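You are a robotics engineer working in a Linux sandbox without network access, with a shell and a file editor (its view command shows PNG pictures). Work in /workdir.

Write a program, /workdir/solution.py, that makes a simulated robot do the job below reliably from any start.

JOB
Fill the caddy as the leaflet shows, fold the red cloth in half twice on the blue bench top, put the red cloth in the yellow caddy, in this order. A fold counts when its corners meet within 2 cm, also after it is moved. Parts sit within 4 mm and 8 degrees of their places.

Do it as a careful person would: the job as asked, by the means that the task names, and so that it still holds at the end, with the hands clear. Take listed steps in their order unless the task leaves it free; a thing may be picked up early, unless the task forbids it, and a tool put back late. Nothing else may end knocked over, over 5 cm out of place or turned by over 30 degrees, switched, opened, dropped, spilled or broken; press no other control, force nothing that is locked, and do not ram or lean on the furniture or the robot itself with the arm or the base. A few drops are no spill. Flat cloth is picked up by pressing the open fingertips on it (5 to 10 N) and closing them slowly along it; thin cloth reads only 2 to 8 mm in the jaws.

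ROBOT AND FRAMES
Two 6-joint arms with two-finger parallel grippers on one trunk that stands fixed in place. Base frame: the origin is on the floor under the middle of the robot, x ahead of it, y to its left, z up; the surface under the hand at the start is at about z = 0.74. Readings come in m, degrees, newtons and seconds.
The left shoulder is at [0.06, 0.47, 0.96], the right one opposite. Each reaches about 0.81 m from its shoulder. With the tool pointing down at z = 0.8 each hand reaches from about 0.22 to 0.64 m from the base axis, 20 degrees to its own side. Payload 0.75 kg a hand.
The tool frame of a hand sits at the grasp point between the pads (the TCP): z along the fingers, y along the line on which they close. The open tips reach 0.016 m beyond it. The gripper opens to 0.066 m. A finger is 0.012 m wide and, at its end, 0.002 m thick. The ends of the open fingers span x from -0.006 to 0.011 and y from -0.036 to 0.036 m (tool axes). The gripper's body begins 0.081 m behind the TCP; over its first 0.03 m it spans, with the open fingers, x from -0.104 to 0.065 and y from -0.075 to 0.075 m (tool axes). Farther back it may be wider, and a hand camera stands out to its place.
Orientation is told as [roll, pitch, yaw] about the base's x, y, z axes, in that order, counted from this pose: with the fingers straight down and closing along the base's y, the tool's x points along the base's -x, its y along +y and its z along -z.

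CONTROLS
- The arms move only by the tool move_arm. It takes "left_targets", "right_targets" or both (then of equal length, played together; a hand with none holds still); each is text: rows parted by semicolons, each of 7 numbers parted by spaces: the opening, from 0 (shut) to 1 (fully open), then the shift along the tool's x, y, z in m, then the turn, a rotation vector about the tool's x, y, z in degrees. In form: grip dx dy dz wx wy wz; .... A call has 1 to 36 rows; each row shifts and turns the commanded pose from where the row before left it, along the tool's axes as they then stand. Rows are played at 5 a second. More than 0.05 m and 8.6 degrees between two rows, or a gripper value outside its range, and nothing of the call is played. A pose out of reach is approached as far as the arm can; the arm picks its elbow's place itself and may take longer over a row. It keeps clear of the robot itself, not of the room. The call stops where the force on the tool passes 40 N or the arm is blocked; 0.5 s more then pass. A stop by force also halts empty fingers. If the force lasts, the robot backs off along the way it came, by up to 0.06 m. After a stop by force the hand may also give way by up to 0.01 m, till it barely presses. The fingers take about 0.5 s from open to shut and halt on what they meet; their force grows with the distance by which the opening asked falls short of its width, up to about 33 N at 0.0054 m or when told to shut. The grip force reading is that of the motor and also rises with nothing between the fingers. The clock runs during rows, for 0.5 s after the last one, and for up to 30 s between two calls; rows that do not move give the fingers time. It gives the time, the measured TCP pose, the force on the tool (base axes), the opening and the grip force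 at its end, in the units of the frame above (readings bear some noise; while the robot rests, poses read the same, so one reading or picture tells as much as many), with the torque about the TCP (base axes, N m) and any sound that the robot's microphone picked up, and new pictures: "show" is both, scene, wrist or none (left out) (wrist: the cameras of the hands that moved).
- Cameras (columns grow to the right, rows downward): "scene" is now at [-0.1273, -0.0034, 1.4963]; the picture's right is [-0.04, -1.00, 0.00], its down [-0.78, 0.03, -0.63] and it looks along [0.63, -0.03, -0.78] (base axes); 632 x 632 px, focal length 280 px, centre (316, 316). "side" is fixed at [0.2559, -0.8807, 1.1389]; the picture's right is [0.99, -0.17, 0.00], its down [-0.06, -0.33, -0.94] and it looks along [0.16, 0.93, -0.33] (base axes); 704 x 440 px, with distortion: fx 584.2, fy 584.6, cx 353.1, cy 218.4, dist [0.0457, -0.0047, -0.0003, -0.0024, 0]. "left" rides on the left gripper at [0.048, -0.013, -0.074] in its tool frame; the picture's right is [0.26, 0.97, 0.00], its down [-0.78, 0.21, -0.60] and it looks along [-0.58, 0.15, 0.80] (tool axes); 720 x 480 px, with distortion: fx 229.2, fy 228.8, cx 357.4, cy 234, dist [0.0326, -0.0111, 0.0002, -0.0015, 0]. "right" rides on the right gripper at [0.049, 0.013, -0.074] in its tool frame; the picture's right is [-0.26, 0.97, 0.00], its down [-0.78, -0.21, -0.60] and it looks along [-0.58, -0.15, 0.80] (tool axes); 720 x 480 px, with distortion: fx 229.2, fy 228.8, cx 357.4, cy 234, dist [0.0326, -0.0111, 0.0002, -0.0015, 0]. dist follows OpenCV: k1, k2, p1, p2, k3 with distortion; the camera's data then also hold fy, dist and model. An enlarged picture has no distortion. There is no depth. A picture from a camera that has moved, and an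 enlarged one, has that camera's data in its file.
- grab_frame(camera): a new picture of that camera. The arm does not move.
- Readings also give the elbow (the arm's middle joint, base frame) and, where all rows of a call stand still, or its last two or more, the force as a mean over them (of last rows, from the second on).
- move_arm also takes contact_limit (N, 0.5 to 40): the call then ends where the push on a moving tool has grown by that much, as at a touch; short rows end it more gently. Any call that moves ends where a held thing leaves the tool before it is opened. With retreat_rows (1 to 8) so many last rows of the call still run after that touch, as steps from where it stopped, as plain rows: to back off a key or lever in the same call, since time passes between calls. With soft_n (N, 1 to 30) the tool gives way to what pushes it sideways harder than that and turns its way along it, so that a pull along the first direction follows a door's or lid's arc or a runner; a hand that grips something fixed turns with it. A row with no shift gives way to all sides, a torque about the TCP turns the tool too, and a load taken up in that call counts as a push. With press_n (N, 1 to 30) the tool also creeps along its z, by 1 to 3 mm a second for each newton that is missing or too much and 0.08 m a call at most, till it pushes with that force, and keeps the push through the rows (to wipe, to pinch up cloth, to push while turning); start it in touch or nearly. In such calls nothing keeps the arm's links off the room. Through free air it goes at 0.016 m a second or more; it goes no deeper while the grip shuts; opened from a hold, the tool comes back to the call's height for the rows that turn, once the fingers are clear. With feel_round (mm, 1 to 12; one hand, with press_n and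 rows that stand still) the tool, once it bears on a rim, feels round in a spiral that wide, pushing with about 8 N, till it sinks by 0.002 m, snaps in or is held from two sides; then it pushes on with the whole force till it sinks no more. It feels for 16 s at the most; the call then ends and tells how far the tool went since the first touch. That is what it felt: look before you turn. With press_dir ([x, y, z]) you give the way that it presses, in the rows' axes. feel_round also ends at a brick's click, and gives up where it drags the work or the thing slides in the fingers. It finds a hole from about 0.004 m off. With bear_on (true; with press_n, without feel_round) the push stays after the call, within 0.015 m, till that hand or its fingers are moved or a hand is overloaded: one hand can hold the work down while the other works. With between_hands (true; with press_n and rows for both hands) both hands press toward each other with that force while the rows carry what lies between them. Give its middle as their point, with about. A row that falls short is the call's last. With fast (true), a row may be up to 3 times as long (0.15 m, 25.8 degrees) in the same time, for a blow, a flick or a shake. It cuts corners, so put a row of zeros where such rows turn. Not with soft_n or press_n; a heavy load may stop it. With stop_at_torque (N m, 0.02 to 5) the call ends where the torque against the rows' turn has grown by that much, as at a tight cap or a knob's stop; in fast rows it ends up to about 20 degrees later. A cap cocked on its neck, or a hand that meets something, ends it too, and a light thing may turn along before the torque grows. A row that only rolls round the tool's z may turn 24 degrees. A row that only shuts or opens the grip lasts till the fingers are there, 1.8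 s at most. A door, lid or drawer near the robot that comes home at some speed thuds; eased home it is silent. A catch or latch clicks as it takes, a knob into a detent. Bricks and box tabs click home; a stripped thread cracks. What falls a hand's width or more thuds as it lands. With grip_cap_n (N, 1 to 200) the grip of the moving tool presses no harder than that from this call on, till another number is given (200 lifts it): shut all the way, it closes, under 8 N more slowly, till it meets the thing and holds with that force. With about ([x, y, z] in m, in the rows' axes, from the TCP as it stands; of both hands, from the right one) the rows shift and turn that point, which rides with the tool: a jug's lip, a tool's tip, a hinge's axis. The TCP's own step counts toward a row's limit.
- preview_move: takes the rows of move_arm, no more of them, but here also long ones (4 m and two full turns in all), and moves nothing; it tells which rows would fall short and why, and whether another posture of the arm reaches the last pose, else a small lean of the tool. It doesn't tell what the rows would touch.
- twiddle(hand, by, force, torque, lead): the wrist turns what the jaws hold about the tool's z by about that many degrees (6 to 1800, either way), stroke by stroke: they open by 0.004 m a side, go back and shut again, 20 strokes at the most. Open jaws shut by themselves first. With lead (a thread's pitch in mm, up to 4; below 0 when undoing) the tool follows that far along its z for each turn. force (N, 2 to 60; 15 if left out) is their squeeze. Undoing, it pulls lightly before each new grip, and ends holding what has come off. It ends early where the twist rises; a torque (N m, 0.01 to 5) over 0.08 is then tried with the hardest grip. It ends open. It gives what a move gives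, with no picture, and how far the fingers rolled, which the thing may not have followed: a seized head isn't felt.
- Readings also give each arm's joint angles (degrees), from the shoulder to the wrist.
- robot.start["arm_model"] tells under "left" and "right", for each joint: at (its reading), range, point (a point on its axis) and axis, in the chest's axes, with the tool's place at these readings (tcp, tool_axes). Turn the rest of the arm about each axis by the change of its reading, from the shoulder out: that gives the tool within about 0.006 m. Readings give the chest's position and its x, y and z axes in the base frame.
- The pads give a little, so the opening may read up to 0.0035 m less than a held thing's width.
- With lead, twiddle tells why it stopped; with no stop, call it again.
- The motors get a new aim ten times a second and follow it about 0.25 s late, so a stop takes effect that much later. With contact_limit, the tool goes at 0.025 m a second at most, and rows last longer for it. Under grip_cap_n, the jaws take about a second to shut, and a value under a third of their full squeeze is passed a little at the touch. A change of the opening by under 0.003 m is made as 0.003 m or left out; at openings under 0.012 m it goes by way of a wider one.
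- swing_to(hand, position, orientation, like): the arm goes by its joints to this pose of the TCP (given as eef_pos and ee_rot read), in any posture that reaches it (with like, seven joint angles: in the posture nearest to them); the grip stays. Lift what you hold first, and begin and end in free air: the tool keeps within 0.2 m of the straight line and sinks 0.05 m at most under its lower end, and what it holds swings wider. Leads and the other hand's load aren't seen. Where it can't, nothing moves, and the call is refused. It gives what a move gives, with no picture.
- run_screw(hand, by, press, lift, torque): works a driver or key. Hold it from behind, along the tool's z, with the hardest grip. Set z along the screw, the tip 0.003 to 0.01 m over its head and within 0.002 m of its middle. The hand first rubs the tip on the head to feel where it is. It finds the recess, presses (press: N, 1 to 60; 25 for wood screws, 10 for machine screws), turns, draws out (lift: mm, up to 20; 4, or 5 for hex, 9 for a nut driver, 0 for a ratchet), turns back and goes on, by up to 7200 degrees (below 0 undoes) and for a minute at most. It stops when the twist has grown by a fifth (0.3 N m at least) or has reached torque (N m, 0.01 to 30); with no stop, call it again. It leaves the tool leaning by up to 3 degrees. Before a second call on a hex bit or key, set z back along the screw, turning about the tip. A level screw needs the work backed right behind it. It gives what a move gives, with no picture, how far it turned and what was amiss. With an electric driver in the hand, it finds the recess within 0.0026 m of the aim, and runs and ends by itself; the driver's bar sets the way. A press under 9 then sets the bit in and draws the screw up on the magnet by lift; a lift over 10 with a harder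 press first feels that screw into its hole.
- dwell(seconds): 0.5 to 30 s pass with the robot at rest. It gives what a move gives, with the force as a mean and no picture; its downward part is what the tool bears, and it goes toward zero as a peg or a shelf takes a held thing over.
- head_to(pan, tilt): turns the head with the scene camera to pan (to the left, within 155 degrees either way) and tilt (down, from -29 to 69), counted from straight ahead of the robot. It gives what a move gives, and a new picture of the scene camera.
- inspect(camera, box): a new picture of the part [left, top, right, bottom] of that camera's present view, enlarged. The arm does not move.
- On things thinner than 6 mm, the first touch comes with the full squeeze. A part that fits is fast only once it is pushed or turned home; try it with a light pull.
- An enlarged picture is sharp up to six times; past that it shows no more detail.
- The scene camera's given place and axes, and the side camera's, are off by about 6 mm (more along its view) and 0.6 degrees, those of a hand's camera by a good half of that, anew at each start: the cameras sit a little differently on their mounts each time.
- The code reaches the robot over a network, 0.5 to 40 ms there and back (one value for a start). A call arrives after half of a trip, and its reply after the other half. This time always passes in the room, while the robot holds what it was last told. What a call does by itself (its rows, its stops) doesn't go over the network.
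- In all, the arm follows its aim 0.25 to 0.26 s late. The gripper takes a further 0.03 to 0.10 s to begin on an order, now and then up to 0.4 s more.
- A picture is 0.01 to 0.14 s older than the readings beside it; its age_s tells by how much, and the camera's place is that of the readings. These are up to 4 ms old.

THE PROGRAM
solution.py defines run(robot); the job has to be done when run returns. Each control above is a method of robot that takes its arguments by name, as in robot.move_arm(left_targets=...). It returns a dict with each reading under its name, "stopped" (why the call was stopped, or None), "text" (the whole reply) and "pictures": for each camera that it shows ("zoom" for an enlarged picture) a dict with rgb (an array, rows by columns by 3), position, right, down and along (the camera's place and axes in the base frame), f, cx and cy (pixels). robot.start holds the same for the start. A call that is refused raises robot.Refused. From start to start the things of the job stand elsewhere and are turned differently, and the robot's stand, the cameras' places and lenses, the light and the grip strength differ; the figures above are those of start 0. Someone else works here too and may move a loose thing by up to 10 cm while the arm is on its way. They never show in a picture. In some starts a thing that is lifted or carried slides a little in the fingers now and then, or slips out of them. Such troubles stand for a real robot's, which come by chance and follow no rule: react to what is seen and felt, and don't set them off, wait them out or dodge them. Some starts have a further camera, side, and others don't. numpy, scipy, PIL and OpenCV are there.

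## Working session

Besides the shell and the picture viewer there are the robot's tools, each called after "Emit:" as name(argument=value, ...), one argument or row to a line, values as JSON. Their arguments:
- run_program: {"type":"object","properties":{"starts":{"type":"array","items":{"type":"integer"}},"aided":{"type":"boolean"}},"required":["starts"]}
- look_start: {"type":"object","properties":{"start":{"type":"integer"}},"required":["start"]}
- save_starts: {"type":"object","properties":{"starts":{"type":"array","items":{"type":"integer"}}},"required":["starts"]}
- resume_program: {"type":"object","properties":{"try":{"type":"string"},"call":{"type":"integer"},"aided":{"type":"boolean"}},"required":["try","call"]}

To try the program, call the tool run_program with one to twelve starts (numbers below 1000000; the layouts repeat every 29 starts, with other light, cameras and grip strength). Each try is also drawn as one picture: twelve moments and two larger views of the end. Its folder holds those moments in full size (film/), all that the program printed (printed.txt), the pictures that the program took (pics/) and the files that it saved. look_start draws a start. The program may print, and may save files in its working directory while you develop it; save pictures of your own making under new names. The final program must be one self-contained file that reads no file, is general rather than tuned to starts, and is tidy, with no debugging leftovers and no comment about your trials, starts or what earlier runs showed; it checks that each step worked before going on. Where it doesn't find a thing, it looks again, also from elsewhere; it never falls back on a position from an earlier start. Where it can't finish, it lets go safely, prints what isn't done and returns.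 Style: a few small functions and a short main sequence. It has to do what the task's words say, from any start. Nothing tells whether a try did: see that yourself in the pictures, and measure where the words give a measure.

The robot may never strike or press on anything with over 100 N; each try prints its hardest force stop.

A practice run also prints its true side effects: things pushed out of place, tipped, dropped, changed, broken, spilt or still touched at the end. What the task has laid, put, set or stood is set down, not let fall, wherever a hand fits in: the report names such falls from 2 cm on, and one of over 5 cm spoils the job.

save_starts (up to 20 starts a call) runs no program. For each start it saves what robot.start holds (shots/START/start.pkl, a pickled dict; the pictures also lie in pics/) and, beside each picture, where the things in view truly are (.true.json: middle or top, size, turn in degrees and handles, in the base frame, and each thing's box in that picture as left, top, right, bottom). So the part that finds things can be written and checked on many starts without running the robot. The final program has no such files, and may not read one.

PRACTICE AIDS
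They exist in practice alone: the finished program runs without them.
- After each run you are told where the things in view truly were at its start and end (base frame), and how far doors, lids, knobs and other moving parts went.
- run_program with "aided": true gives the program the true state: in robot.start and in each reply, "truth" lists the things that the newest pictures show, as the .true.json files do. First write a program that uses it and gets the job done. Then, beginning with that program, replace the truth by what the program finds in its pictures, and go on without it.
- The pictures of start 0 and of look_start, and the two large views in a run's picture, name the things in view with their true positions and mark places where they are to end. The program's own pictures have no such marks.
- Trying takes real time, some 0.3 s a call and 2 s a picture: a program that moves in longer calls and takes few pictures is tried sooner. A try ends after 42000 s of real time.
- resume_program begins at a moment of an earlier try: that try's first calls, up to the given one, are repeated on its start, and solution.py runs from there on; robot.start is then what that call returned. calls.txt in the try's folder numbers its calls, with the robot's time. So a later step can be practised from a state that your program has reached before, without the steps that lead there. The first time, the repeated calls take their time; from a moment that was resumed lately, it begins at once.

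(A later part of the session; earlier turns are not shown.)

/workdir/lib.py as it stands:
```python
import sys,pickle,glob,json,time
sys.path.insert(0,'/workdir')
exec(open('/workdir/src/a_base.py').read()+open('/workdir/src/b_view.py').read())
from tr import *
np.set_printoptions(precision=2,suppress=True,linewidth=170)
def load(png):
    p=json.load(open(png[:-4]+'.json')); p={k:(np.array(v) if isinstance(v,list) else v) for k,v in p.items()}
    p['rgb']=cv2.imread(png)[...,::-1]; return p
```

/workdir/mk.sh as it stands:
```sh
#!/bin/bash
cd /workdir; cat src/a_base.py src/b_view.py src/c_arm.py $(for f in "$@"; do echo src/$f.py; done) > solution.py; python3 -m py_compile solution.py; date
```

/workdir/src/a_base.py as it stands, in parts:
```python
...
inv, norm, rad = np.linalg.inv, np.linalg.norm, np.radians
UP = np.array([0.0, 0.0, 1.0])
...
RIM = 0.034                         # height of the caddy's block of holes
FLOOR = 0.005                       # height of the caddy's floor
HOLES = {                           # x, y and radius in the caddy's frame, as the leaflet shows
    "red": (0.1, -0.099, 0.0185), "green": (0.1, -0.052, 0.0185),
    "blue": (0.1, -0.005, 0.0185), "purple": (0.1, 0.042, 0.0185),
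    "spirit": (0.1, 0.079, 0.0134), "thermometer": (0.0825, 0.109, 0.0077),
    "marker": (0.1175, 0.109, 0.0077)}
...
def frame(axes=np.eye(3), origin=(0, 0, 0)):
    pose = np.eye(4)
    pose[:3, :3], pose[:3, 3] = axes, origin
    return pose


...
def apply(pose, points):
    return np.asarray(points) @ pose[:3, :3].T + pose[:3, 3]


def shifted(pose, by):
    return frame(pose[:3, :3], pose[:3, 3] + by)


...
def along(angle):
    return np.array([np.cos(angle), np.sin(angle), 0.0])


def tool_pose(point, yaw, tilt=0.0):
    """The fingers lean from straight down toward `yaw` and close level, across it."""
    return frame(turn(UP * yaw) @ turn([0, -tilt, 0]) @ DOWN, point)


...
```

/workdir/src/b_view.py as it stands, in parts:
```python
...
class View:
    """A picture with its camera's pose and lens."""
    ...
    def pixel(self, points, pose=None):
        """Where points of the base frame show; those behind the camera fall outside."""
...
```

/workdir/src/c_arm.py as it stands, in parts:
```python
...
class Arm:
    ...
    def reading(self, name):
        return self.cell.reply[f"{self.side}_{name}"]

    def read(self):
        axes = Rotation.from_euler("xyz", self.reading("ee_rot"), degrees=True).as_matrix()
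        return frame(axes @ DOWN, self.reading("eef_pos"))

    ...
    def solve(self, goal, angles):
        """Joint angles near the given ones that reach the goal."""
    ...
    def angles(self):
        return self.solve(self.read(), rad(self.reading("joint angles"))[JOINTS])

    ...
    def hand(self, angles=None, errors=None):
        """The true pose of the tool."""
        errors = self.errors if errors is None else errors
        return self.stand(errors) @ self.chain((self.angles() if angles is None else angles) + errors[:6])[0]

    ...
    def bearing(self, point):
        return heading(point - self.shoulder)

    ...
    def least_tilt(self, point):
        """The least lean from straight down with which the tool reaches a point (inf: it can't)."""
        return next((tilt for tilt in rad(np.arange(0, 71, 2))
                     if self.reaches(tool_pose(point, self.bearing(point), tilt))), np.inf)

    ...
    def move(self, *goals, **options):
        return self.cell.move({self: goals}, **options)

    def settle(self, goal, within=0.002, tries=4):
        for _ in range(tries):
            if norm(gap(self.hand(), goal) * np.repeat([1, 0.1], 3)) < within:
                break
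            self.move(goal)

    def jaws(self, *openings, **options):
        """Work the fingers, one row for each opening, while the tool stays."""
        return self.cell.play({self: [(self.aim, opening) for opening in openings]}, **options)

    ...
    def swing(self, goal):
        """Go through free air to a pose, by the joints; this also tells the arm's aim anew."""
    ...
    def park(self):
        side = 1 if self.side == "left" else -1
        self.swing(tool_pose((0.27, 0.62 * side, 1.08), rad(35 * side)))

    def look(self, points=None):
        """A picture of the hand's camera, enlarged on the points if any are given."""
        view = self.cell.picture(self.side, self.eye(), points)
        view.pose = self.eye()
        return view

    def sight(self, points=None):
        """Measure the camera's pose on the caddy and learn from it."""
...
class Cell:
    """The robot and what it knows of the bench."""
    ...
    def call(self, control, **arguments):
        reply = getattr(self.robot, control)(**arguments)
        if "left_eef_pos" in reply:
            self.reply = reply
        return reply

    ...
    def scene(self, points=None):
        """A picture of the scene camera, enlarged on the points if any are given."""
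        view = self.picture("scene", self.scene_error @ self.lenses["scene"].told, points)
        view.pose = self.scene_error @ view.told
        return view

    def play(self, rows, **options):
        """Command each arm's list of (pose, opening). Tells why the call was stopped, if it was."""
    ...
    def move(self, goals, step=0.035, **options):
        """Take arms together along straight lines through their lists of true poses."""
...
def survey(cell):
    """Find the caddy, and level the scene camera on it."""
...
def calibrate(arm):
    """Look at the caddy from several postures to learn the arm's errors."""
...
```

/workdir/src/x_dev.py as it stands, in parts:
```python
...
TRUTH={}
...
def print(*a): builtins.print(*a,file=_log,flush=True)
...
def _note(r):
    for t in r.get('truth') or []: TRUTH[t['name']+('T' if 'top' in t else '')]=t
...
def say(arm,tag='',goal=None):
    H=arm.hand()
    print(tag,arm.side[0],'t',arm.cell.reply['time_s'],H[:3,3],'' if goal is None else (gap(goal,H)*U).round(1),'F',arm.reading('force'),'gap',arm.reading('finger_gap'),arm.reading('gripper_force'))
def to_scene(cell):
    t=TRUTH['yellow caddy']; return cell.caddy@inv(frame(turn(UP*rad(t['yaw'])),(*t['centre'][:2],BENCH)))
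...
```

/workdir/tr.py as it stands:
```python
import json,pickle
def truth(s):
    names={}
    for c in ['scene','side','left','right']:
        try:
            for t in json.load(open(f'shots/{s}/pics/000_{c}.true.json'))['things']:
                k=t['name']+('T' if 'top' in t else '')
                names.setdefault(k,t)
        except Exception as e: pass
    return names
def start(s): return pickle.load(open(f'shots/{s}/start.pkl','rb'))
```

```bash
cd /workdir; cat > src/e9.py <<'E'
N={'purple':'purple capped bottle','blue':'blue capped bottle','green':'green capped bottle','red':'red capped bottle','spirit':'small spirit bottle','thermometer':'thermometer case','marker':'black labelling marker'}
D=[]
def keep(tag,v,arm,k):
    D.append(dict(tag=tag,k=k,rgb=v.rgb.astype(np.uint8),pose=v.pose,focal=v.focal,centre=v.centre,dist=v.dist,hand=arm.hand(),truth=dict(TRUTH[N[k]]),G=arm.cell.G,caddy=arm.cell.caddy))
    pickle.dump(D,open('d.pkl','wb'))
def around(p,h,r=.03): return p+np.array(list(itertools.product((-r,r),(-r,r),(-.005,h+.005))))
@guarded
def run(robot):
    cell=Cell(robot); _note(robot.start); survey(cell); cell.G=to_scene(cell); R=cell.right
    calibrate(R); R.park()
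    for k in ('purple','blue','spirit','thermometer','marker'):
        t=TRUTH[N[k]]; foot=apply(cell.G,[*t['centre'][:2],t['foot_top_z'][0]]); h=t['size'][2]
        keep('scene',cell.scene(around(foot,h)),R,k)
        g=foot+UP*(h-.008); hole=apply(cell.caddy,[*HOLES[k][:2],FLOOR])
        tilt=max(R.least_tilt(g+UP*.035),R.least_tilt(hole+UP*(h+.035)))
        P=tool_pose(g,R.bearing(g),tilt); pre=P@frame(origin=(0,0,-.06))
        R.swing(shifted(pre,UP*.04-along(R.bearing(g))*.02)); R.jaws(.7); R.move(pre); R.settle(pre)
        keep('pre',R.look(around(foot,h)),R,k); 
        R.move(P,step=.02); R.settle(P); keep('at',R.look(),R,k)
        R.jaws(0,0,0,0,0,grip_cap_n=20); say(R,k+' shut',P)
        up=shifted(P,UP*.035); high=shifted(P,UP*.11-along(R.bearing(g))*(.05 if h>.1 else 0))
        R.move(up,high,step=.02); say(R,'up',high)
        bay=apply(cell.caddy,[-.04,0,RIM+.02]); B=tool_pose(bay+UP*(h-.008),R.bearing(bay),tilt)
        R.move(shifted(B,UP*.06),B); keep('bay',R.look(around(bay,h)),R,k); print(TRUTH[N[k]])
        keep('bayscene',cell.scene(around(bay,h)),R,k)
        Q=tool_pose(hole+UP*(h-.008),R.bearing(hole),tilt)
        R.move(shifted(B,UP*.07),shifted(Q,UP*.11),shifted(Q,UP*.04))
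        v=R.sight(around(hole,h,.06)); R.settle(shifted(Q,UP*.036),.0007); keep('hole',R.look(around(hole,h*.7)),R,k); say(R,'hole',Q); print(TRUTH[N[k]],apply(inv(cell.G),hole))
        for z in (.028,.022,.012,.002):
            R.move(shifted(Q,UP*z),step=.003); say(R,f'down{z}',Q)
        keep('in',R.look(around(hole,h)),R,k)
        R.jaws((R.reading('finger_gap')+.012)/.066); R.move(shifted(Q,UP*.06),step=.02); R.look(); print(TRUTH[N[k]]); R.park()
E
./mk.sh x_dev e9
```

```text
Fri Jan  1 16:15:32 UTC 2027
```

Emit:
run_program(
  starts=[21,23],
  aided=true,
)

```text
start 21: the program ran to its end; ended at 164 s after 160 calls; force stops 6, the hardest at 51 N; side effects: none; picture: runs/013_start21/film.png
truly, at the start (base frame, m): red capped bottle middle [0.276, -0.443, 0.782], turned 178.0 degrees; green capped bottle middle [0.284, -0.244, 0.782], turned 101.0 degrees; blue capped bottle middle [0.326, -0.587, 0.782], turned 141.0 degrees; purple capped bottle middle [0.334, -0.172, 0.782], turned 89.0 degrees; small spirit bottle middle [0.439, -0.173, 0.785], turned -179.0 degrees; thermometer case middle [0.614, -0.236, 0.807], turned -87.0 degrees; black labelling marker middle [0.612, -0.188, 0.807], turned -87.0 degrees; red cloth middle [0.377, 0.079, 0.741], its own corners [[0.209, 0.266, 0.741], [0.237, -0.115, 0.742], [0.536, -0.102, 0.741], [0.508, 0.278, 0.741]], 100% lying open; blue bench top top [0.56, -0.045, 0.74], turned -90.0 degrees; yellow caddy top [0.447, -0.434, 0.745], turned 91.0 degrees; yellow caddy middle [0.447, -0.406, 0.757], turned 91.0 degrees; pen stand middle [0.613, -0.212, 0.755], turned -87.0 degrees
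truly, at the end (base frame, m): red capped bottle middle [0.276, -0.443, 0.782], turned 178.0 degrees; green capped bottle middle [0.284, -0.244, 0.782], turned 101.0 degrees; blue capped bottle middle [0.539, -0.202, 0.758], turned 51.0 degrees; purple capped bottle middle [0.436, -0.334, 0.792], turned 93.0 degrees; small spirit bottle middle [0.321, -0.115, 0.753], turned 106.0 degrees; thermometer case middle [0.291, -0.375, 0.763], turned -17.0 degrees; black labelling marker middle [0.336, -0.29, 0.808], turned -82.0 degrees; red cloth middle [0.377, 0.079, 0.741], its own corners [[0.209, 0.266, 0.741], [0.237, -0.115, 0.742], [0.536, -0.102, 0.741], [0.508, 0.278, 0.741]], 100% lying open; blue bench top top [0.56, -0.045, 0.74], turned -90.0 degrees; yellow caddy top [0.447, -0.434, 0.745], turned 91.0 degrees

start 23: the program ran to its end; ended at 169 s after 174 calls; force stops 0; side effects: none; picture: runs/013_start23/film.png
truly, at the start (base frame, m): red capped bottle middle [0.268, -0.536, 0.782], turned 158.0 degrees; green capped bottle middle [0.476, -0.12, 0.782], turned 154.0 degrees; blue capped bottle middle [0.276, -0.342, 0.782], turned -62.0 degrees; purple capped bottle middle [0.237, -0.421, 0.782], turned -87.0 degrees; small spirit bottle middle [0.385, -0.136, 0.785], turned 146.0 degrees; thermometer case middle [0.615, -0.082, 0.807], turned -71.0 degrees; black labelling marker middle [0.599, -0.037, 0.807], turned -71.0 degrees; red cloth middle [0.385, 0.134, 0.741], its own corners [[0.227, 0.329, 0.741], [0.236, -0.053, 0.742], [0.534, -0.055, 0.741], [0.526, 0.327, 0.741]], 100% lying open; blue bench top top [0.56, 0.005, 0.74], turned -90.0 degrees; yellow caddy top [0.453, -0.36, 0.745], turned 12.0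 degrees; pen stand middle [0.607, -0.06, 0.755], turned -71.0 degrees; yellow caddy middle [0.48, -0.354, 0.757], turned 12.0 degrees; leaflet middle [0.773, 0.085, 0.873], turned -90.0 degrees
truly, at the end (base frame, m): red capped bottle middle [0.268, -0.536, 0.782], turned 158.0 degrees; green capped bottle middle [0.476, -0.12, 0.782], turned 154.0 degrees; blue capped bottle middle [0.574, -0.34, 0.787], turned -82.0 degrees; purple capped bottle middle [0.557, -0.295, 0.802], turned -88.0 degrees; small spirit bottle middle [0.556, -0.258, 0.789], turned 126.0 degrees; thermometer case middle [0.531, -0.233, 0.808], turned -77.0 degrees; black labelling marker middle [0.554, -0.228, 0.833], turned -74.0 degrees; red cloth middle [0.385, 0.134, 0.741], its own corners [[0.227, 0.329, 0.741], [0.236, -0.053, 0.742], [0.534, -0.055, 0.741], [0.526, 0.327, 0.741]], 100% lying open; blue bench top top [0.56, 0.005, 0.74], turned -90.0 degrees; yellow caddy top [0.448, -0.362, 0.745], turned 13.0 degrees
```

```bash
cd /workdir; cut -c1-190 runs/013_start23/log.txt | sed "s/'name': //; s/'size.*'yaw'/yaw/" | head -70; python3 - <<'E'
import pickle,numpy as np,cv2
D=pickle.load(open('runs/013_start23/d.pkl','rb'))
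rows=[]
for k in ('purple','spirit','thermometer','marker'):
    r=[]
    for d in D:
        if d['k']==k and d['tag'] in('pre','at','bay','hole'): r.append(cv2.resize(d['rgb'],(450,300),interpolation=cv2.INTER_AREA))
    rows.append(np.hstack(r))
cv2.imwrite('v/a.png',np.vstack(rows)[...,::-1])
E
```

```text
purple shut r t 23.1 [ 0.247 -0.409  0.815] [-1.3 -1.4 -1.6 -0.1 -0.2 -0.2] F [-0.7, -0.3, 13.2] gap 0.0335 18.4
up r t 24.8 [ 0.249 -0.405  0.928] [0.8 2.5 0.9 0.1 0.4 0.4] F [2.6, 1.8, -7.8] gap 0.0335 18.1
{'purple capped bottle', 'centre': [0.443, -0.362, 0.837], yaw: -88.0, 'tilt': 0, 'foot_top_z': [0.795, 0.88]}
hole r t 32.7 [ 0.582 -0.283  0.856] [ 0.3 -1.3 34.1 -0.2 -0.1 -0.2] F [18.5, 6.2, -1.8] gap 0.0335 18.0
{'purple capped bottle', 'centre': [0.572, -0.291, 0.822], yaw: -85.0, 'tilt': 1, 'foot_top_z': [0.779, 0.865]} [ 0.569 -0.292  0.745]
down0.028 r t 33.9 [ 0.581 -0.282  0.851] [-0.4 -0.4 29.  -0.   0.1 -0.1] F [-1.5, -0.3, 3.7] gap 0.0335 18.3
down0.022 r t 35.0 [ 0.582 -0.282  0.85 ] [ 0.7  0.  28.   0.1 -0.2 -0.1] F [-6.2, -2.1, 12.0] gap 0.0335 18.2
down0.012 r t 36.8 [ 0.587 -0.279  0.849] [ 5.1  2.9 27.4  0.8 -2.  -0. ] F [4.6, 2.1, 21.9] gap 0.0337 18.0
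down0.002 r t 39.1 [ 0.587 -0.28   0.841] [ 5.1  1.7 19.2  0.8 -1.9  0.3] F [-4.2, -1.5, 28.0] gap 0.0342 19.7
{'purple capped bottle', 'centre': [0.559, -0.29, 0.804], yaw: -89.0, 'tilt': 17, 'foot_top_z': [0.757, 0.85]}
blue shut r t 53.9 [ 0.29  -0.328  0.82 ] [ 1.6  1.5  2.7 -0.1 -0.2  0.7] F [0.9, 0.1, -1.0] gap 0.0335 18.9
up r t 55.7 [ 0.29  -0.328  0.925] [ 1.4  0.7 -2.5 -0.   0.2 -1. ] F [1.9, 1.9, -7.3] gap 0.0335 18.1
{'blue capped bottle', 'centre': [0.438, -0.359, 0.836], yaw: -77.0, 'tilt': 0, 'foot_top_z': [0.793, 0.879]}
hole r t 63.2 [ 0.592 -0.327  0.861] [ 0.8  0.3 38.9  0.2 -0.1  0.2] F [-15.7, -2.9, -1.0] gap 0.0335 18.4
{'blue capped bottle', 'centre': [0.578, -0.337, 0.824], yaw: -79.0, 'tilt': 0, 'foot_top_z': [0.781, 0.866]} [ 0.579 -0.338  0.745]
down0.028 r t 64.5 [ 0.593 -0.331  0.853] [ 1.5 -2.9 31.1 -0.1 -0.4 -0.2] F [10.5, 3.1, 11.6] gap 0.0335 18.5
down0.022 r t 65.9 [ 0.594 -0.328  0.851] [ 3.3  0.  29.3  0.3 -1.3 -0.3] F [13.9, 3.2, 15.4] gap 0.0337 18.1
down0.012 r t 67.7 [ 0.596 -0.326  0.85 ] [ 4.9  2.1 27.7  0.5 -2.   0.6] F [-0.3, -2.1, 19.6] gap 0.0337 17.9
down0.002 r t 70.1 [ 0.59  -0.329  0.822] [-0.6 -1.6 -0.3 -0.3  0.4 -0.2] F [10.9, -0.1, 19.7] gap 0.0337 18.6
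{'blue capped bottle', 'centre': [0.578, -0.339, 0.787], yaw: -82.0, 'tilt': 0, 'foot_top_z': [0.745, 0.83]}
spirit shut r t 82.0 [ 0.398 -0.125  0.817] [-1.1 -1.1 -3.6 -0.4  0.1  0. ] F [2.2, 1.9, 7.8] gap 0.0236 18.1
up r t 83.7 [ 0.399 -0.123  0.93 ] [-0.3  1.2 -1.2 -0.1  0.4  0.3] F [0.9, 0.6, -5.8] gap 0.0236 18.3
{'small spirit bottle', 'centre': [0.441, -0.361, 0.845], yaw: 117.0, 'tilt': 1, 'foot_top_z': [0.8, 0.889]}
hole r t 91.8 [ 0.575 -0.244  0.864] [ 0.5  1.5 38.   0.2  0.2  0.3] F [-10.2, -4.0, -0.5] gap 0.0236 18.1
{'small spirit bottle', 'centre': [0.562, -0.253, 0.83], yaw: 124.0, 'tilt': 1, 'foot_top_z': [0.785, 0.875]} [ 0.561 -0.256  0.745]
down0.028 r t 93.2 [ 0.574 -0.247  0.852] [-0.4 -1.2 26.2 -0.2  0.  -0.1] F [-10.8, -3.3, 1.3] gap 0.0236 18.1
down0.022 r t 94.1 [ 0.574 -0.246  0.851] [ 0.  -0.7 24.8 -0.  -0.1 -0.4] F [-3.4, -0.4, 6.0] gap 0.0236 17.5
down0.012 r t 95.6 [ 0.579 -0.244  0.851] [ 4.7  1.8 25.   0.6 -1.4  0.1] F [5.3, 2.4, 17.1] gap 0.0238 18.0
down0.002 r t 97.8 [ 0.578 -0.243  0.835] [ 3.6  2.4  9.3  0.6 -1.6  0.5] F [13.5, 7.0, 22.0] gap 0.0236 17.8
{'small spirit bottle', 'centre': [0.556, -0.258, 0.79], yaw: 126.0, 'tilt': 0, 'foot_top_z': [0.745, 0.834]}
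thermometer shut r t 113.2 [ 0.63  -0.071  0.862] [ 0.6  1.1 -0.3  0.1  0.2  0.2] F [-15.4, -9.1, 0.8] gap 0.0146 16.5
up r t 115.4 [ 0.588 -0.102  0.969] [-0.4 -1.6 -2.6 -0.3  0.1 -0.2] F [14.4, 11.6, -0.5] gap 0.0146 16.0
{'thermometer case', 'centre': [0.442, -0.36, 0.86], yaw: -89.0, 'tilt': 2, 'foot_top_z': [0.797, 0.922]}
hole r t 123.8 [ 0.55  -0.22   0.896] [-1.7 -0.8 34.1  0.3  0.3 -0.8] F [10.3, 6.1, -4.8] gap 0.0146 16.0
{'thermometer case', 'centre': [0.532, -0.232, 0.839], yaw: -80.0, 'tilt': 1, 'foot_top_z': [0.777, 0.902]} [ 0.538 -0.23   0.745]
down0.028 r t 125.0 [ 0.551 -0.219  0.893] [-0.   0.6 30.7 -0.1 -0.5  0.4] F [-3.8, -1.2, 4.5] gap 0.015 16.2
down0.022 r t 126.2 [ 0.551 -0.219  0.886] [ 0.2  0.2 23.7  0.3 -0.1 -0.4] F [1.7, 1.1, 4.5] gap 0.0148 16.7
down0.012 r t 127.5 [ 0.551 -0.22   0.873] [ 0.1 -0.2 11.2 -0.   0.1  0.3] F [0.9, 1.1, 5.1] gap 0.0148 16.3
down0.002 r t 128.8 [ 0.553 -0.22   0.864] [ 1.6 -0.9  2.1 -0.  -0.  -0.1] F [1.2, 0.7, 6.4] gap 0.0148 16.9
{'thermometer case', 'centre': [0.532, -0.233, 0.807], yaw: -78.0, 'tilt': 0, 'foot_top_z': [0.745, 0.87]}
marker shut r t 146.6 [ 0.615 -0.027  0.865] [ 1.4  0.3  3.4 -0.1 -0.4  0.1] F [2.9, 1.6, 0.0] gap 0.0146 16.0
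up r t 148.6 [ 0.573 -0.057  0.968] [-1.6  1.  -4.2  0.3  0.3  0. ] F [13.8, 11.5, -0.9] gap 0.0146 16.5
{'black labelling marker', 'centre': [0.44, -0.364, 0.857], yaw: -92.0, 'tilt': 1, 'foot_top_z': [0.795, 0.92]}
hole r t 157.6 [ 0.583 -0.214  0.897] [-2.5 -1.1 34.8 -0.1  0.6 -0.1] F [11.2, 5.4, -4.6] gap 0.0146 16.6
{'black labelling marker', 'centre': [0.567, -0.224, 0.84], yaw: -84.0, 'tilt': 0, 'foot_top_z': [0.778, 0.903]} [ 0.572 -0.223  0.745]
down0.028 r t 158.8 [ 0.586 -0.213  0.893] [ 0.5 -0.1 30.9  0.2 -0.6  0. ] F [-3.9, -1.5, 6.1] gap 0.0146 16.5
down0.022 r t 159.9 [ 0.588 -0.212  0.893] [ 2.1  0.8 30.9  0.5 -1.3  0.3] F [-3.4, -1.2, 10.8] gap 0.0146 16.5
down0.012 r t 161.8 [ 0.591 -0.211  0.892] [ 5.6  1.5 30.4  1.2 -2.2 -0.6] F [-5.0, -2.8, 19.5] gap 0.0146 16.2
down0.002 r t 164.4 [ 0.589 -0.211  0.869] [ 3.2  1.6  7.   0.2 -0.6  0.2] F [-0.3, -1.0, 20.0] gap 0.0138 19.4
{'black labelling marker', 'centre': [0.554, -0.228, 0.833], yaw: -74.0, 'tilt': 15, 'foot_top_z': [0.771, 0.896]}
```

View /workdir/v/a.png

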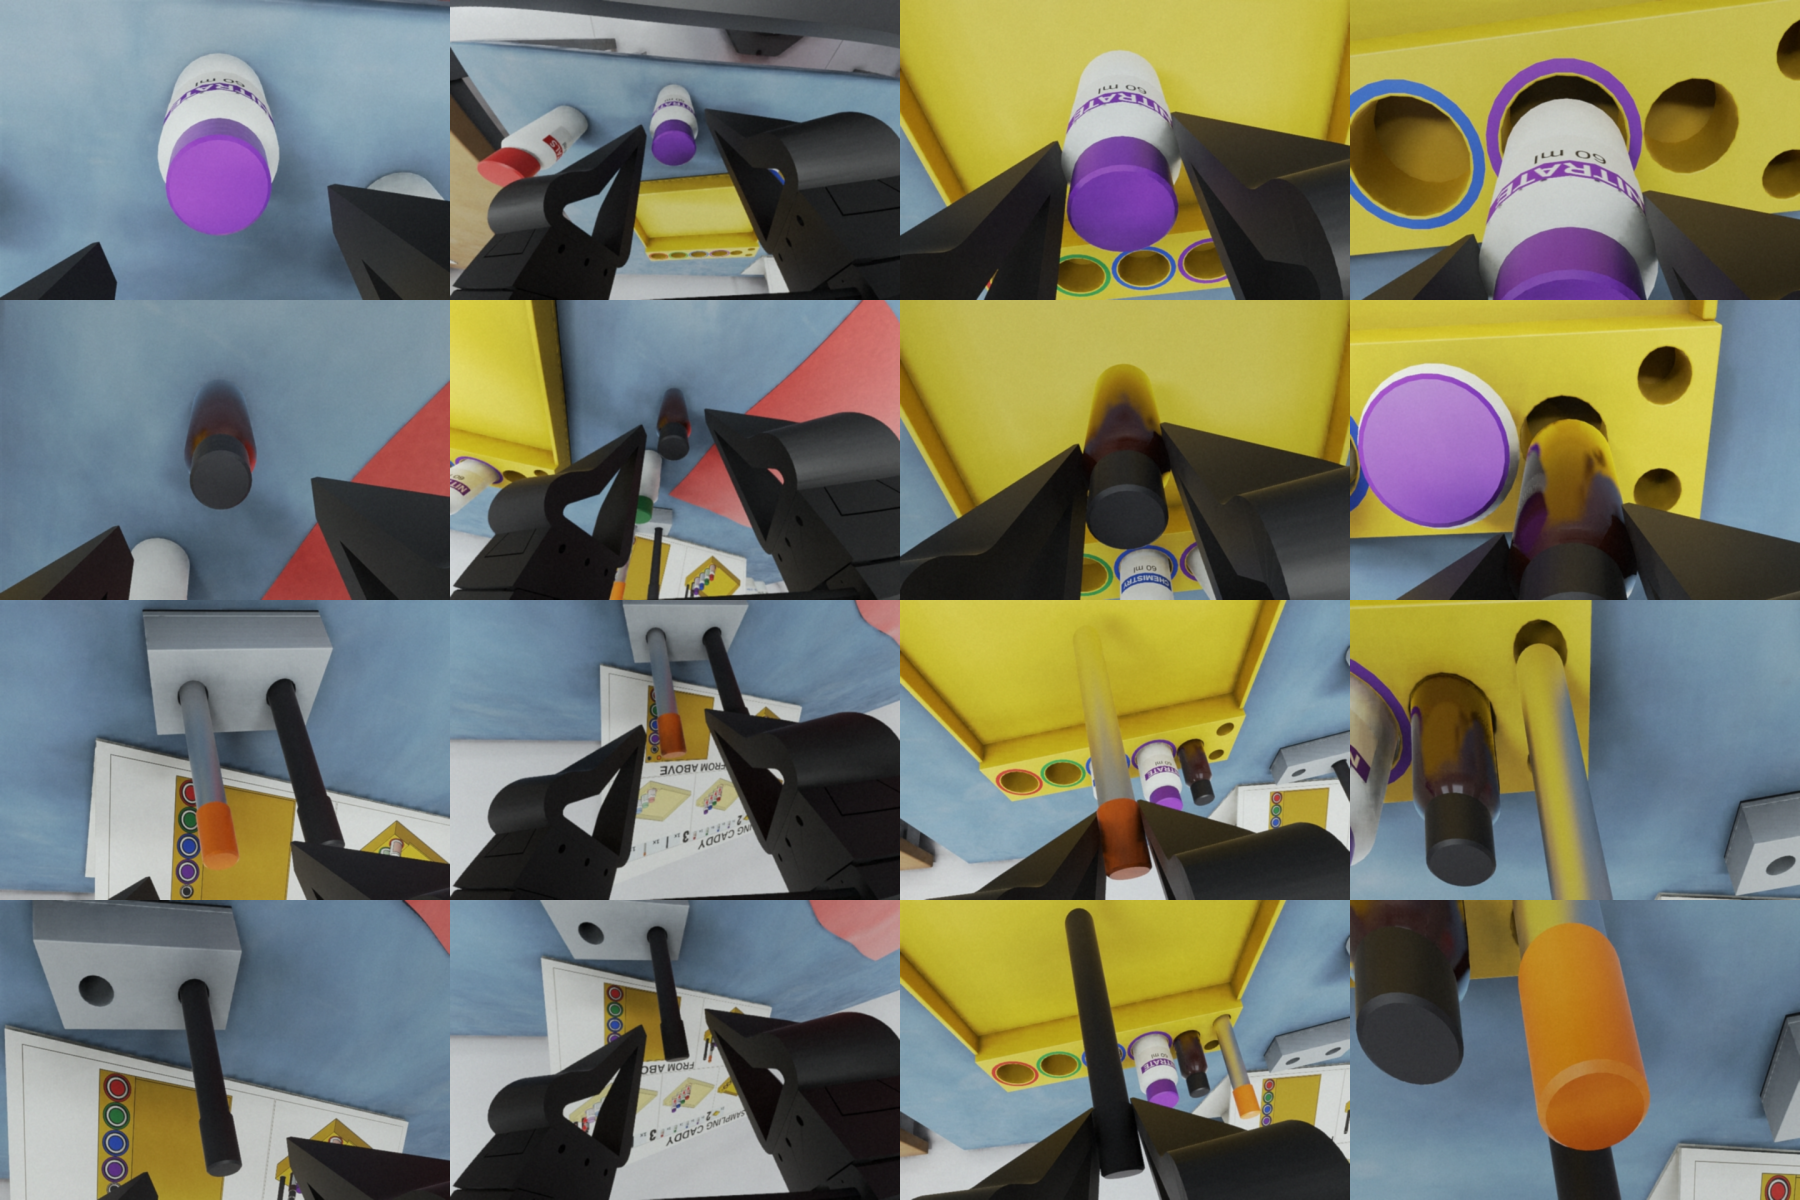

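```bash
cd /workdir; cut -c1-170 runs/013_start21/log.txt | sed "s/'name': //; s/'size.*'yaw'/yaw/" | head -36; python3 - <<'E'
import pickle,numpy as np,cv2
D=pickle.load(open('runs/013_start21/d.pkl','rb'))
rows=[]
for k in ('purple','blue','spirit'):
    r=[]
    for d in D:
        if d['k']==k and d['tag'] in('pre','at','bay','hole'): r.append(cv2.resize(d['rgb'],(360,240),interpolation=cv2.INTER_AREA))
    rows.append(np.hstack(r))
cv2.imwrite('v/a.png',np.vstack(rows)[...,::-1])
E
```

```text
purple shut r t 22.9 [ 0.34  -0.174  0.818] [ 1.8  1.8  1.5  0.  -0.2  0.2] F [0.7, 0.3, 0.9] gap 0.0259 18.8
up r t 24.7 [ 0.336 -0.177  0.922] [-2.4 -1.4 -4.6 -0.1  0.3 -0.2] F [-1.4, 0.9, -6.3] gap 0.0259 18.7
{'purple capped bottle', 'centre': [0.442, -0.447, 0.841], yaw: 45.0, 'tilt': 1, 'foot_top_z': [0.798, 0.884]}
hole r t 33.0 [ 0.407 -0.311  0.857] [-1.  -1.  35.4  0.1 -0.  -0.7] F [9.3, 5.8, -2.3] gap 0.0259 19.5
{'purple capped bottle', 'centre': [0.398, -0.308, 0.821], yaw: 66.0, 'tilt': 1, 'foot_top_z': [0.778, 0.864]} [ 0.403 -0.307  0.
down0.028 r t 34.2 [ 0.41  -0.312  0.853] [ 1.4 -1.6 30.7  0.3 -0.4 -0.5] F [1.8, 0.8, 6.2] gap 0.0259 18.9
down0.022 r t 35.3 [ 0.413 -0.31   0.852] [ 4.2  0.3 29.8  0.6 -1.4  0.3] F [1.1, -1.7, 15.9] gap 0.0259 19.2
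down0.012 r t 37.4 [ 0.419 -0.307  0.85 ] [10.3  3.2 27.8  1.1 -2.7  0.1] F [-1.9, -4.6, 29.7] gap 0.0262 19.7
STOP 39.2 stopped in row 7 (right hand): the force on the tool passed its limit at 40 N (the readings are from after the stop); the commanded pose is now the measured one
down0.002 r t 39.2 [ 0.422 -0.305  0.849] [13.4  4.8 26.6  1.5 -3.5 -0.5] F [0.1, 0.3, -0.6] gap 0.0262 20.2
{'purple capped bottle', 'centre': [0.436, -0.3, 0.791], yaw: 94.0, 'tilt': 95, 'foot_top_z': [0.763, 0.819]}
blue shut r t 51.4 [ 0.331 -0.59   0.815] [-1.1  0.7 -1.6  0.1 -0.2 -0.1] F [0.6, -0.2, 8.8] gap 0.031 17.0
up r t 53.1 [ 0.333 -0.592  0.929] [ 0.8 -2.   2.3 -0.2  0.2  0.2] F [1.5, 0.9, -6.4] gap 0.0256 17.3
{'blue capped bottle', 'centre': [0.448, -0.443, 0.833], yaw: 168.0, 'tilt': 1, 'foot_top_z': [0.79, 0.876]}
STOP 59.0 stopped in row 1 (right hand): the force on the tool passed its limit at 51 N (the readings are from after the stop); the commanded pose is now the measured one
STOP 60.8 stopped in row 1 (right hand): the force on the tool passed its limit at 44 N (the readings are from after the stop); the commanded pose is now the measured one
hole r t 61.5 [ 0.47  -0.306  0.885] [15.   3.5 63.1  1.2 -3.8  0. ] F [-8.7, -5.0, 23.0] gap 0.0259 19.2
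{'blue capped bottle', 'centre': [0.459, -0.303, 0.85], yaw: -171.0, 'tilt': 14, 'foot_top_z': [0.804, 0.896]} [ 0.45  -0.306  0.
STOP 63.9 stopped in row 9 (right hand): the force on the tool passed its limit at 40 N (the readings are from after the stop); the commanded pose is now the measured one
down0.028 r t 63.9 [ 0.476 -0.303  0.885] [20.7  6.3 62.5  1.7 -4.4  0.3] F [-1.9, -0.4, 1.9] gap 0.0262 18.6
down0.022 r t 67.6 [ 0.488 -0.297  0.882] [32.6 12.4 60.2  2.3 -5.5 -0.1] F [-7.8, -3.4, 29.0] gap 0.0259 18.8
STOP 69.7 stopped in row 8 (right hand): the force on the tool passed its limit at 40 N (the readings are from after the stop); the commanded pose is now the measured one
down0.012 r t 69.7 [ 0.491 -0.295  0.881] [35.9 13.7 58.8  2.8 -6.  -0.4] F [-0.1, 0.8, 3.7] gap 0.0256 18.0
STOP 72.7 stopped in row 12 (right hand): the held thing left the tool; the commanded pose is now the measured one
down0.002 r t 72.7 [ 0.496 -0.295  0.858] [40.2 13.9 35.7  1.4 -3.6 -0.4] F [-0.3, -0.7, -0.5] gap 0.0 8.0
{'blue capped bottle', 'centre': [0.539, -0.202, 0.758], yaw: 51.0, 'tilt': 90, 'foot_top_z': [0.733, 0.782]}
spirit shut r t 85.7 [ 0.443 -0.177  0.819] [-1.1 -0.5 -2.2 -0.3 -0.1  0.6] F [-3.9, -3.1, 3.1] gap 0.023 18.5
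up r t 87.4 [ 0.443 -0.177  0.93 ] [-0.7 -0.7 -1.   0.2  0.3 -0.8] F [-0.2, -0.3, -7.1] gap 0.0179 18.4
{'small spirit bottle', 'centre': [0.448, -0.446, 0.837], yaw: 150.0, 'tilt': 1, 'foot_top_z': [0.792, 0.882]}
hole r t 95.7 [ 0.369 -0.313  0.862] [-2.4 -2.1 35.8 -0.3  0.3  0.3] F [7.9, 4.8, -3.8] gap 0.0179 18.2
{'small spirit bottle', 'centre': [0.364, -0.308, 0.823], yaw: 173.0, 'tilt': 0, 'foot_top_z': [0.779, 0.868]} [ 0.366 -0.307  0.
down0.028 r t 96.9 [ 0.372 -0.31   0.857] [ 0.7  0.3 31.   0.3 -0.4 -0.2] F [-1.6, -1.8, 8.0] gap 0.0179 18.3
down0.022 r t 98.2 [ 0.375 -0.308  0.857] [ 3.7  2.4 30.9  0.9 -1.4 -0.6] F [-7.7, -4.5, 19.2] gap 0.0179 18.5
STOP 100.1 stopped in row 7 (right hand): the force on the tool passed its limit at 40 N (the readings are from after the stop); the commanded pose is now the measured on
down0.012 r t 100.1 [ 0.38  -0.305  0.857] [ 8.7  5.5 31.3  1.6 -2.9  0.3] F [1.7, 1.0, 1.5] gap 0.0179 18.8
down0.002 r t 103.0 [ 0.388 -0.302  0.857] [16.8  8.8 30.8  2.5 -4.9  0.1] F [-3.9, -0.8, 36.2] gap 0.0182 19.1
```

View /workdir/v/a.png

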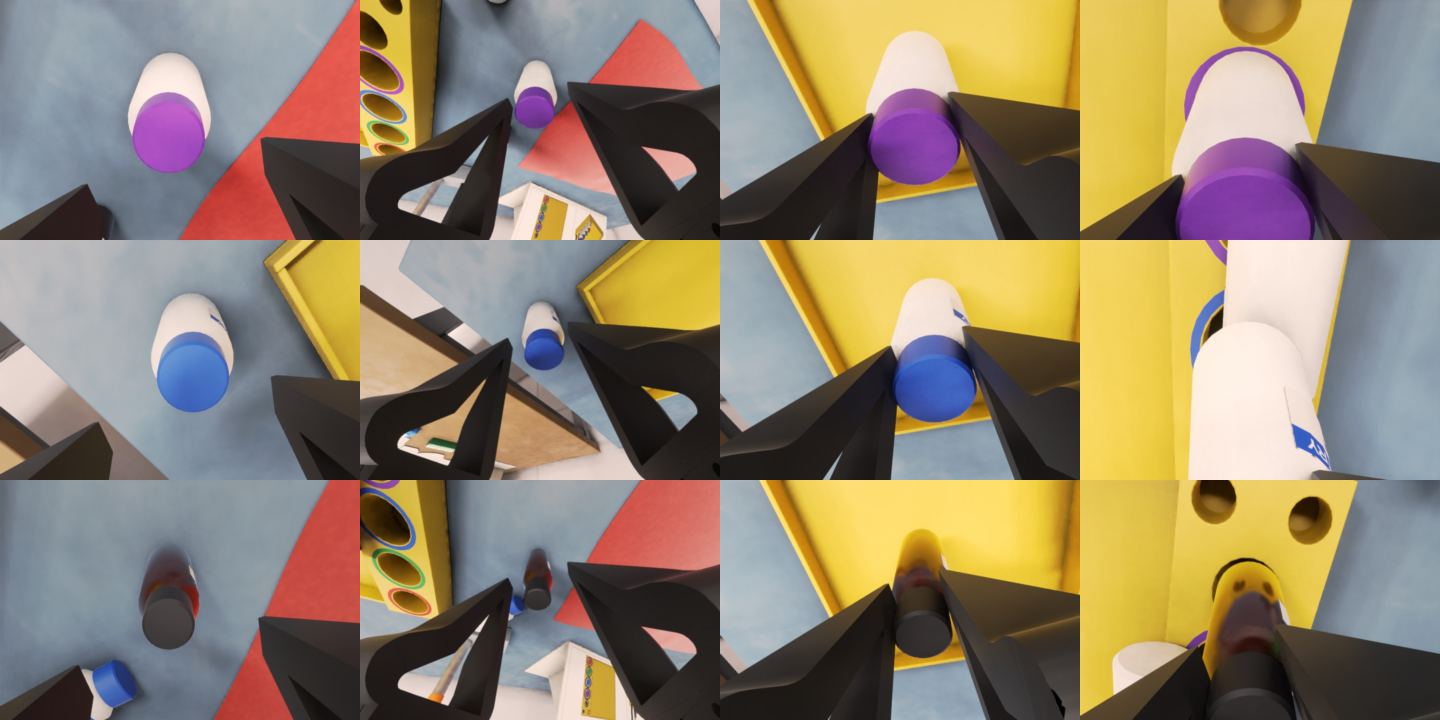

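```bash
cd /workdir; python3 - <<'E'
import pickle,numpy as np,cv2
D=pickle.load(open('runs/013_start23/d.pkl','rb'))
r=[]
exec(open('lib.py').read())
def mk(d):
    v=View.__new__(View); v.rgb=d['rgb'].astype(np.float32); v.pose=v.told=d['pose']; v.focal=d['focal']; v.centre=d['centre']; v.dist=d['dist']; return v
for tag in('scene','bayscene'):
  row=[]
  for k in ('blue','spirit','thermometer','marker'):
    d=[d for d in D if d['k']==k and d['tag']==tag][0]; v=mk(d); p=v.pixel(apply(d['G'],d['truth']['centre'])).astype(int); print(v.focal)
    im=cv2.copyMakeBorder(d['rgb'],200,200,200,200,0)[p[1]+200-105:p[1]+200+105,p[0]+200-70:p[0]+200+70]
    row.append(cv2.resize(im,None,fx=2.6,fy=2.6,interpolation=cv2.INTER_CUBIC))
  r.append(np.hstack(row))
cv2.imwrite('v/a.png',np.vstack(r)[...,::-1])
E
```

```text
[1887.7 1887.7]
[1887.7 1887.7]
[1905.7 1905.7]
[1887.7 1887.7]
[1887.7 1887.7]
[1905.7 1905.7]
[1905.7 1905.7]
[1905.7 1905.7]
```

View /workdir/v/a.png

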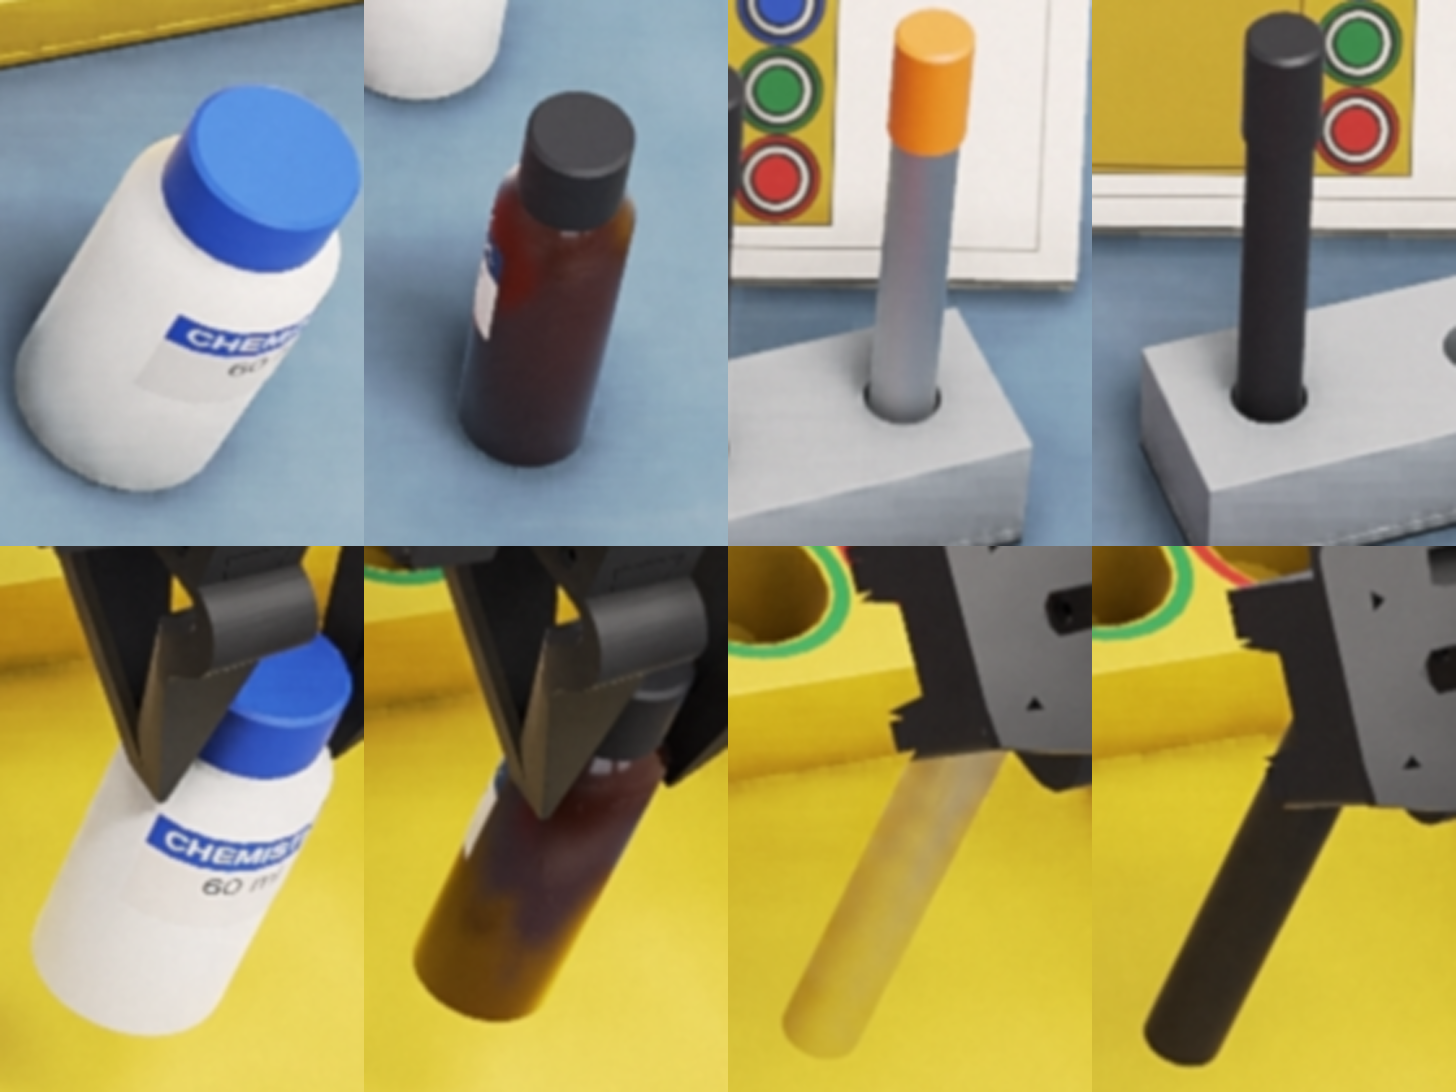

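```bash
cd /workdir; cat > src/e10.py <<'E'
@guarded
def run(robot):
    cell=Cell(robot); R=cell.right; R.park(); L=[]
    for r in (.40,.55):
        b=rad(25); P=tool_pose(R.shoulder*[1,1,0]+along(b)*r+UP*.93,b); R.swing(P)
        for name,d in (('down',-UP),('out',along(b)),('left',along(b+np.pi/2)),('in',-along(b)),('right',-along(b+np.pi/2)),('up',UP)):
            for i,s in enumerate([.008,.008,.002,.002,.001,.001,.001,.0005,.0005,.0005]):
                cell.play({R:[(shifted(R.aim,d*s),1)]}); q=R.angles(); a=R.solve(R.aim,q); p=R.read()
                if i in (1,4): cell.call('dwell',seconds=.6)
                L.append((r,name,s,a,q,R.angles(),p,R.read(),R.aim))
    pickle.dump(L,open('d.pkl','wb'))
E
./mk.sh x_dev e10
```

```text
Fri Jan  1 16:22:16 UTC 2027
```

Emit:
run_program(
  starts=[21,23],
)

```text
start 21: the program ran to its end; ended at 120 s after 147 calls; force stops 0; side effects: none; picture: runs/014_start21/film.png
truly, at the start (base frame, m): red capped bottle middle [0.276, -0.443, 0.782], turned 178.0 degrees; green capped bottle middle [0.284, -0.244, 0.782], turned 101.0 degrees; blue capped bottle middle [0.326, -0.587, 0.782], turned 141.0 degrees; purple capped bottle middle [0.334, -0.172, 0.782], turned 89.0 degrees; small spirit bottle middle [0.439, -0.173, 0.785], turned -179.0 degrees; thermometer case middle [0.614, -0.236, 0.807], turned -87.0 degrees; black labelling marker middle [0.612, -0.188, 0.807], turned -87.0 degrees; red cloth middle [0.377, 0.079, 0.741], its own corners [[0.209, 0.266, 0.741], [0.237, -0.115, 0.742], [0.536, -0.102, 0.741], [0.508, 0.278, 0.741]], 100% lying open; blue bench top top [0.56, -0.045, 0.74], turned -90.0 degrees; yellow caddy top [0.447, -0.434, 0.745], turned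 91.0 degrees; yellow caddy middle [0.447, -0.406, 0.757], turned 91.0 degrees; pen stand middle [0.613, -0.212, 0.755], turned -87.0 degrees
truly, at the end (base frame, m): red capped bottle middle [0.276, -0.443, 0.782], turned 178.0 degrees; green capped bottle middle [0.284, -0.244, 0.782], turned 101.0 degrees; blue capped bottle middle [0.326, -0.587, 0.782], turned 141.0 degrees; purple capped bottle middle [0.334, -0.172, 0.782], turned 89.0 degrees; small spirit bottle middle [0.439, -0.173, 0.785], turned -179.0 degrees; thermometer case middle [0.614, -0.236, 0.807], turned -87.0 degrees; black labelling marker middle [0.612, -0.188, 0.807], turned -87.0 degrees; red cloth middle [0.377, 0.079, 0.741], its own corners [[0.209, 0.266, 0.741], [0.237, -0.115, 0.742], [0.536, -0.102, 0.741], [0.508, 0.278, 0.741]], 100% lying open; blue bench top top [0.56, -0.045, 0.74], turned -90.0 degrees; yellow caddy top [0.447, -0.434, 0.745], turned 91.0 degrees; pen stand middle [0.613, -0.212, 0.755], turned -87.0 degrees; yellow caddy middle [0.447, -0.406, 0.757], turned 91.0 degrees; leaflet middle [0.719, 0.143, 0.873], turned -103.0 degrees

start 23: the program ran to its end; ended at 120 s after 147 calls; force stops 0; side effects: none; picture: runs/014_start23/film.png
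truly, at the start (base frame, m): red capped bottle middle [0.268, -0.536, 0.782], turned 158.0 degrees; green capped bottle middle [0.476, -0.12, 0.782], turned 154.0 degrees; blue capped bottle middle [0.276, -0.342, 0.782], turned -62.0 degrees; purple capped bottle middle [0.237, -0.421, 0.782], turned -87.0 degrees; small spirit bottle middle [0.385, -0.136, 0.785], turned 146.0 degrees; thermometer case middle [0.615, -0.082, 0.807], turned -71.0 degrees; black labelling marker middle [0.599, -0.037, 0.807], turned -71.0 degrees; red cloth middle [0.385, 0.134, 0.741], its own corners [[0.227, 0.329, 0.741], [0.236, -0.053, 0.742], [0.534, -0.055, 0.741], [0.526, 0.327, 0.741]], 100% lying open; blue bench top top [0.56, 0.005, 0.74], turned -90.0 degrees; yellow caddy top [0.453, -0.36, 0.745], turned 12.0 degrees; pen stand middle [0.607, -0.06, 0.755], turned -71.0 degrees; yellow caddy middle [0.48, -0.354, 0.757], turned 12.0 degrees; leaflet middle [0.773, 0.085, 0.873], turned -90.0 degrees
truly, at the end (base frame, m): red capped bottle middle [0.268, -0.536, 0.782], turned 158.0 degrees; green capped bottle middle [0.476, -0.12, 0.782], turned 154.0 degrees; blue capped bottle middle [0.276, -0.342, 0.782], turned -62.0 degrees; purple capped bottle middle [0.237, -0.421, 0.782], turned -87.0 degrees; small spirit bottle middle [0.385, -0.136, 0.785], turned 146.0 degrees; thermometer case middle [0.615, -0.082, 0.807], turned -71.0 degrees; black labelling marker middle [0.599, -0.037, 0.807], turned -71.0 degrees; red cloth middle [0.385, 0.134, 0.741], its own corners [[0.227, 0.329, 0.741], [0.236, -0.053, 0.742], [0.534, -0.055, 0.741], [0.526, 0.327, 0.741]], 100% lying open; blue bench top top [0.56, 0.005, 0.74], turned -90.0 degrees; yellow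 caddy top [0.453, -0.36, 0.745], turned 12.0 degrees; yellow caddy middle [0.48, -0.354, 0.757], turned 12.0 degrees; pen stand middle [0.607, -0.06, 0.755], turned -71.0 degrees; leaflet middle [0.773, 0.085, 0.873], turned -90.0 degrees
```

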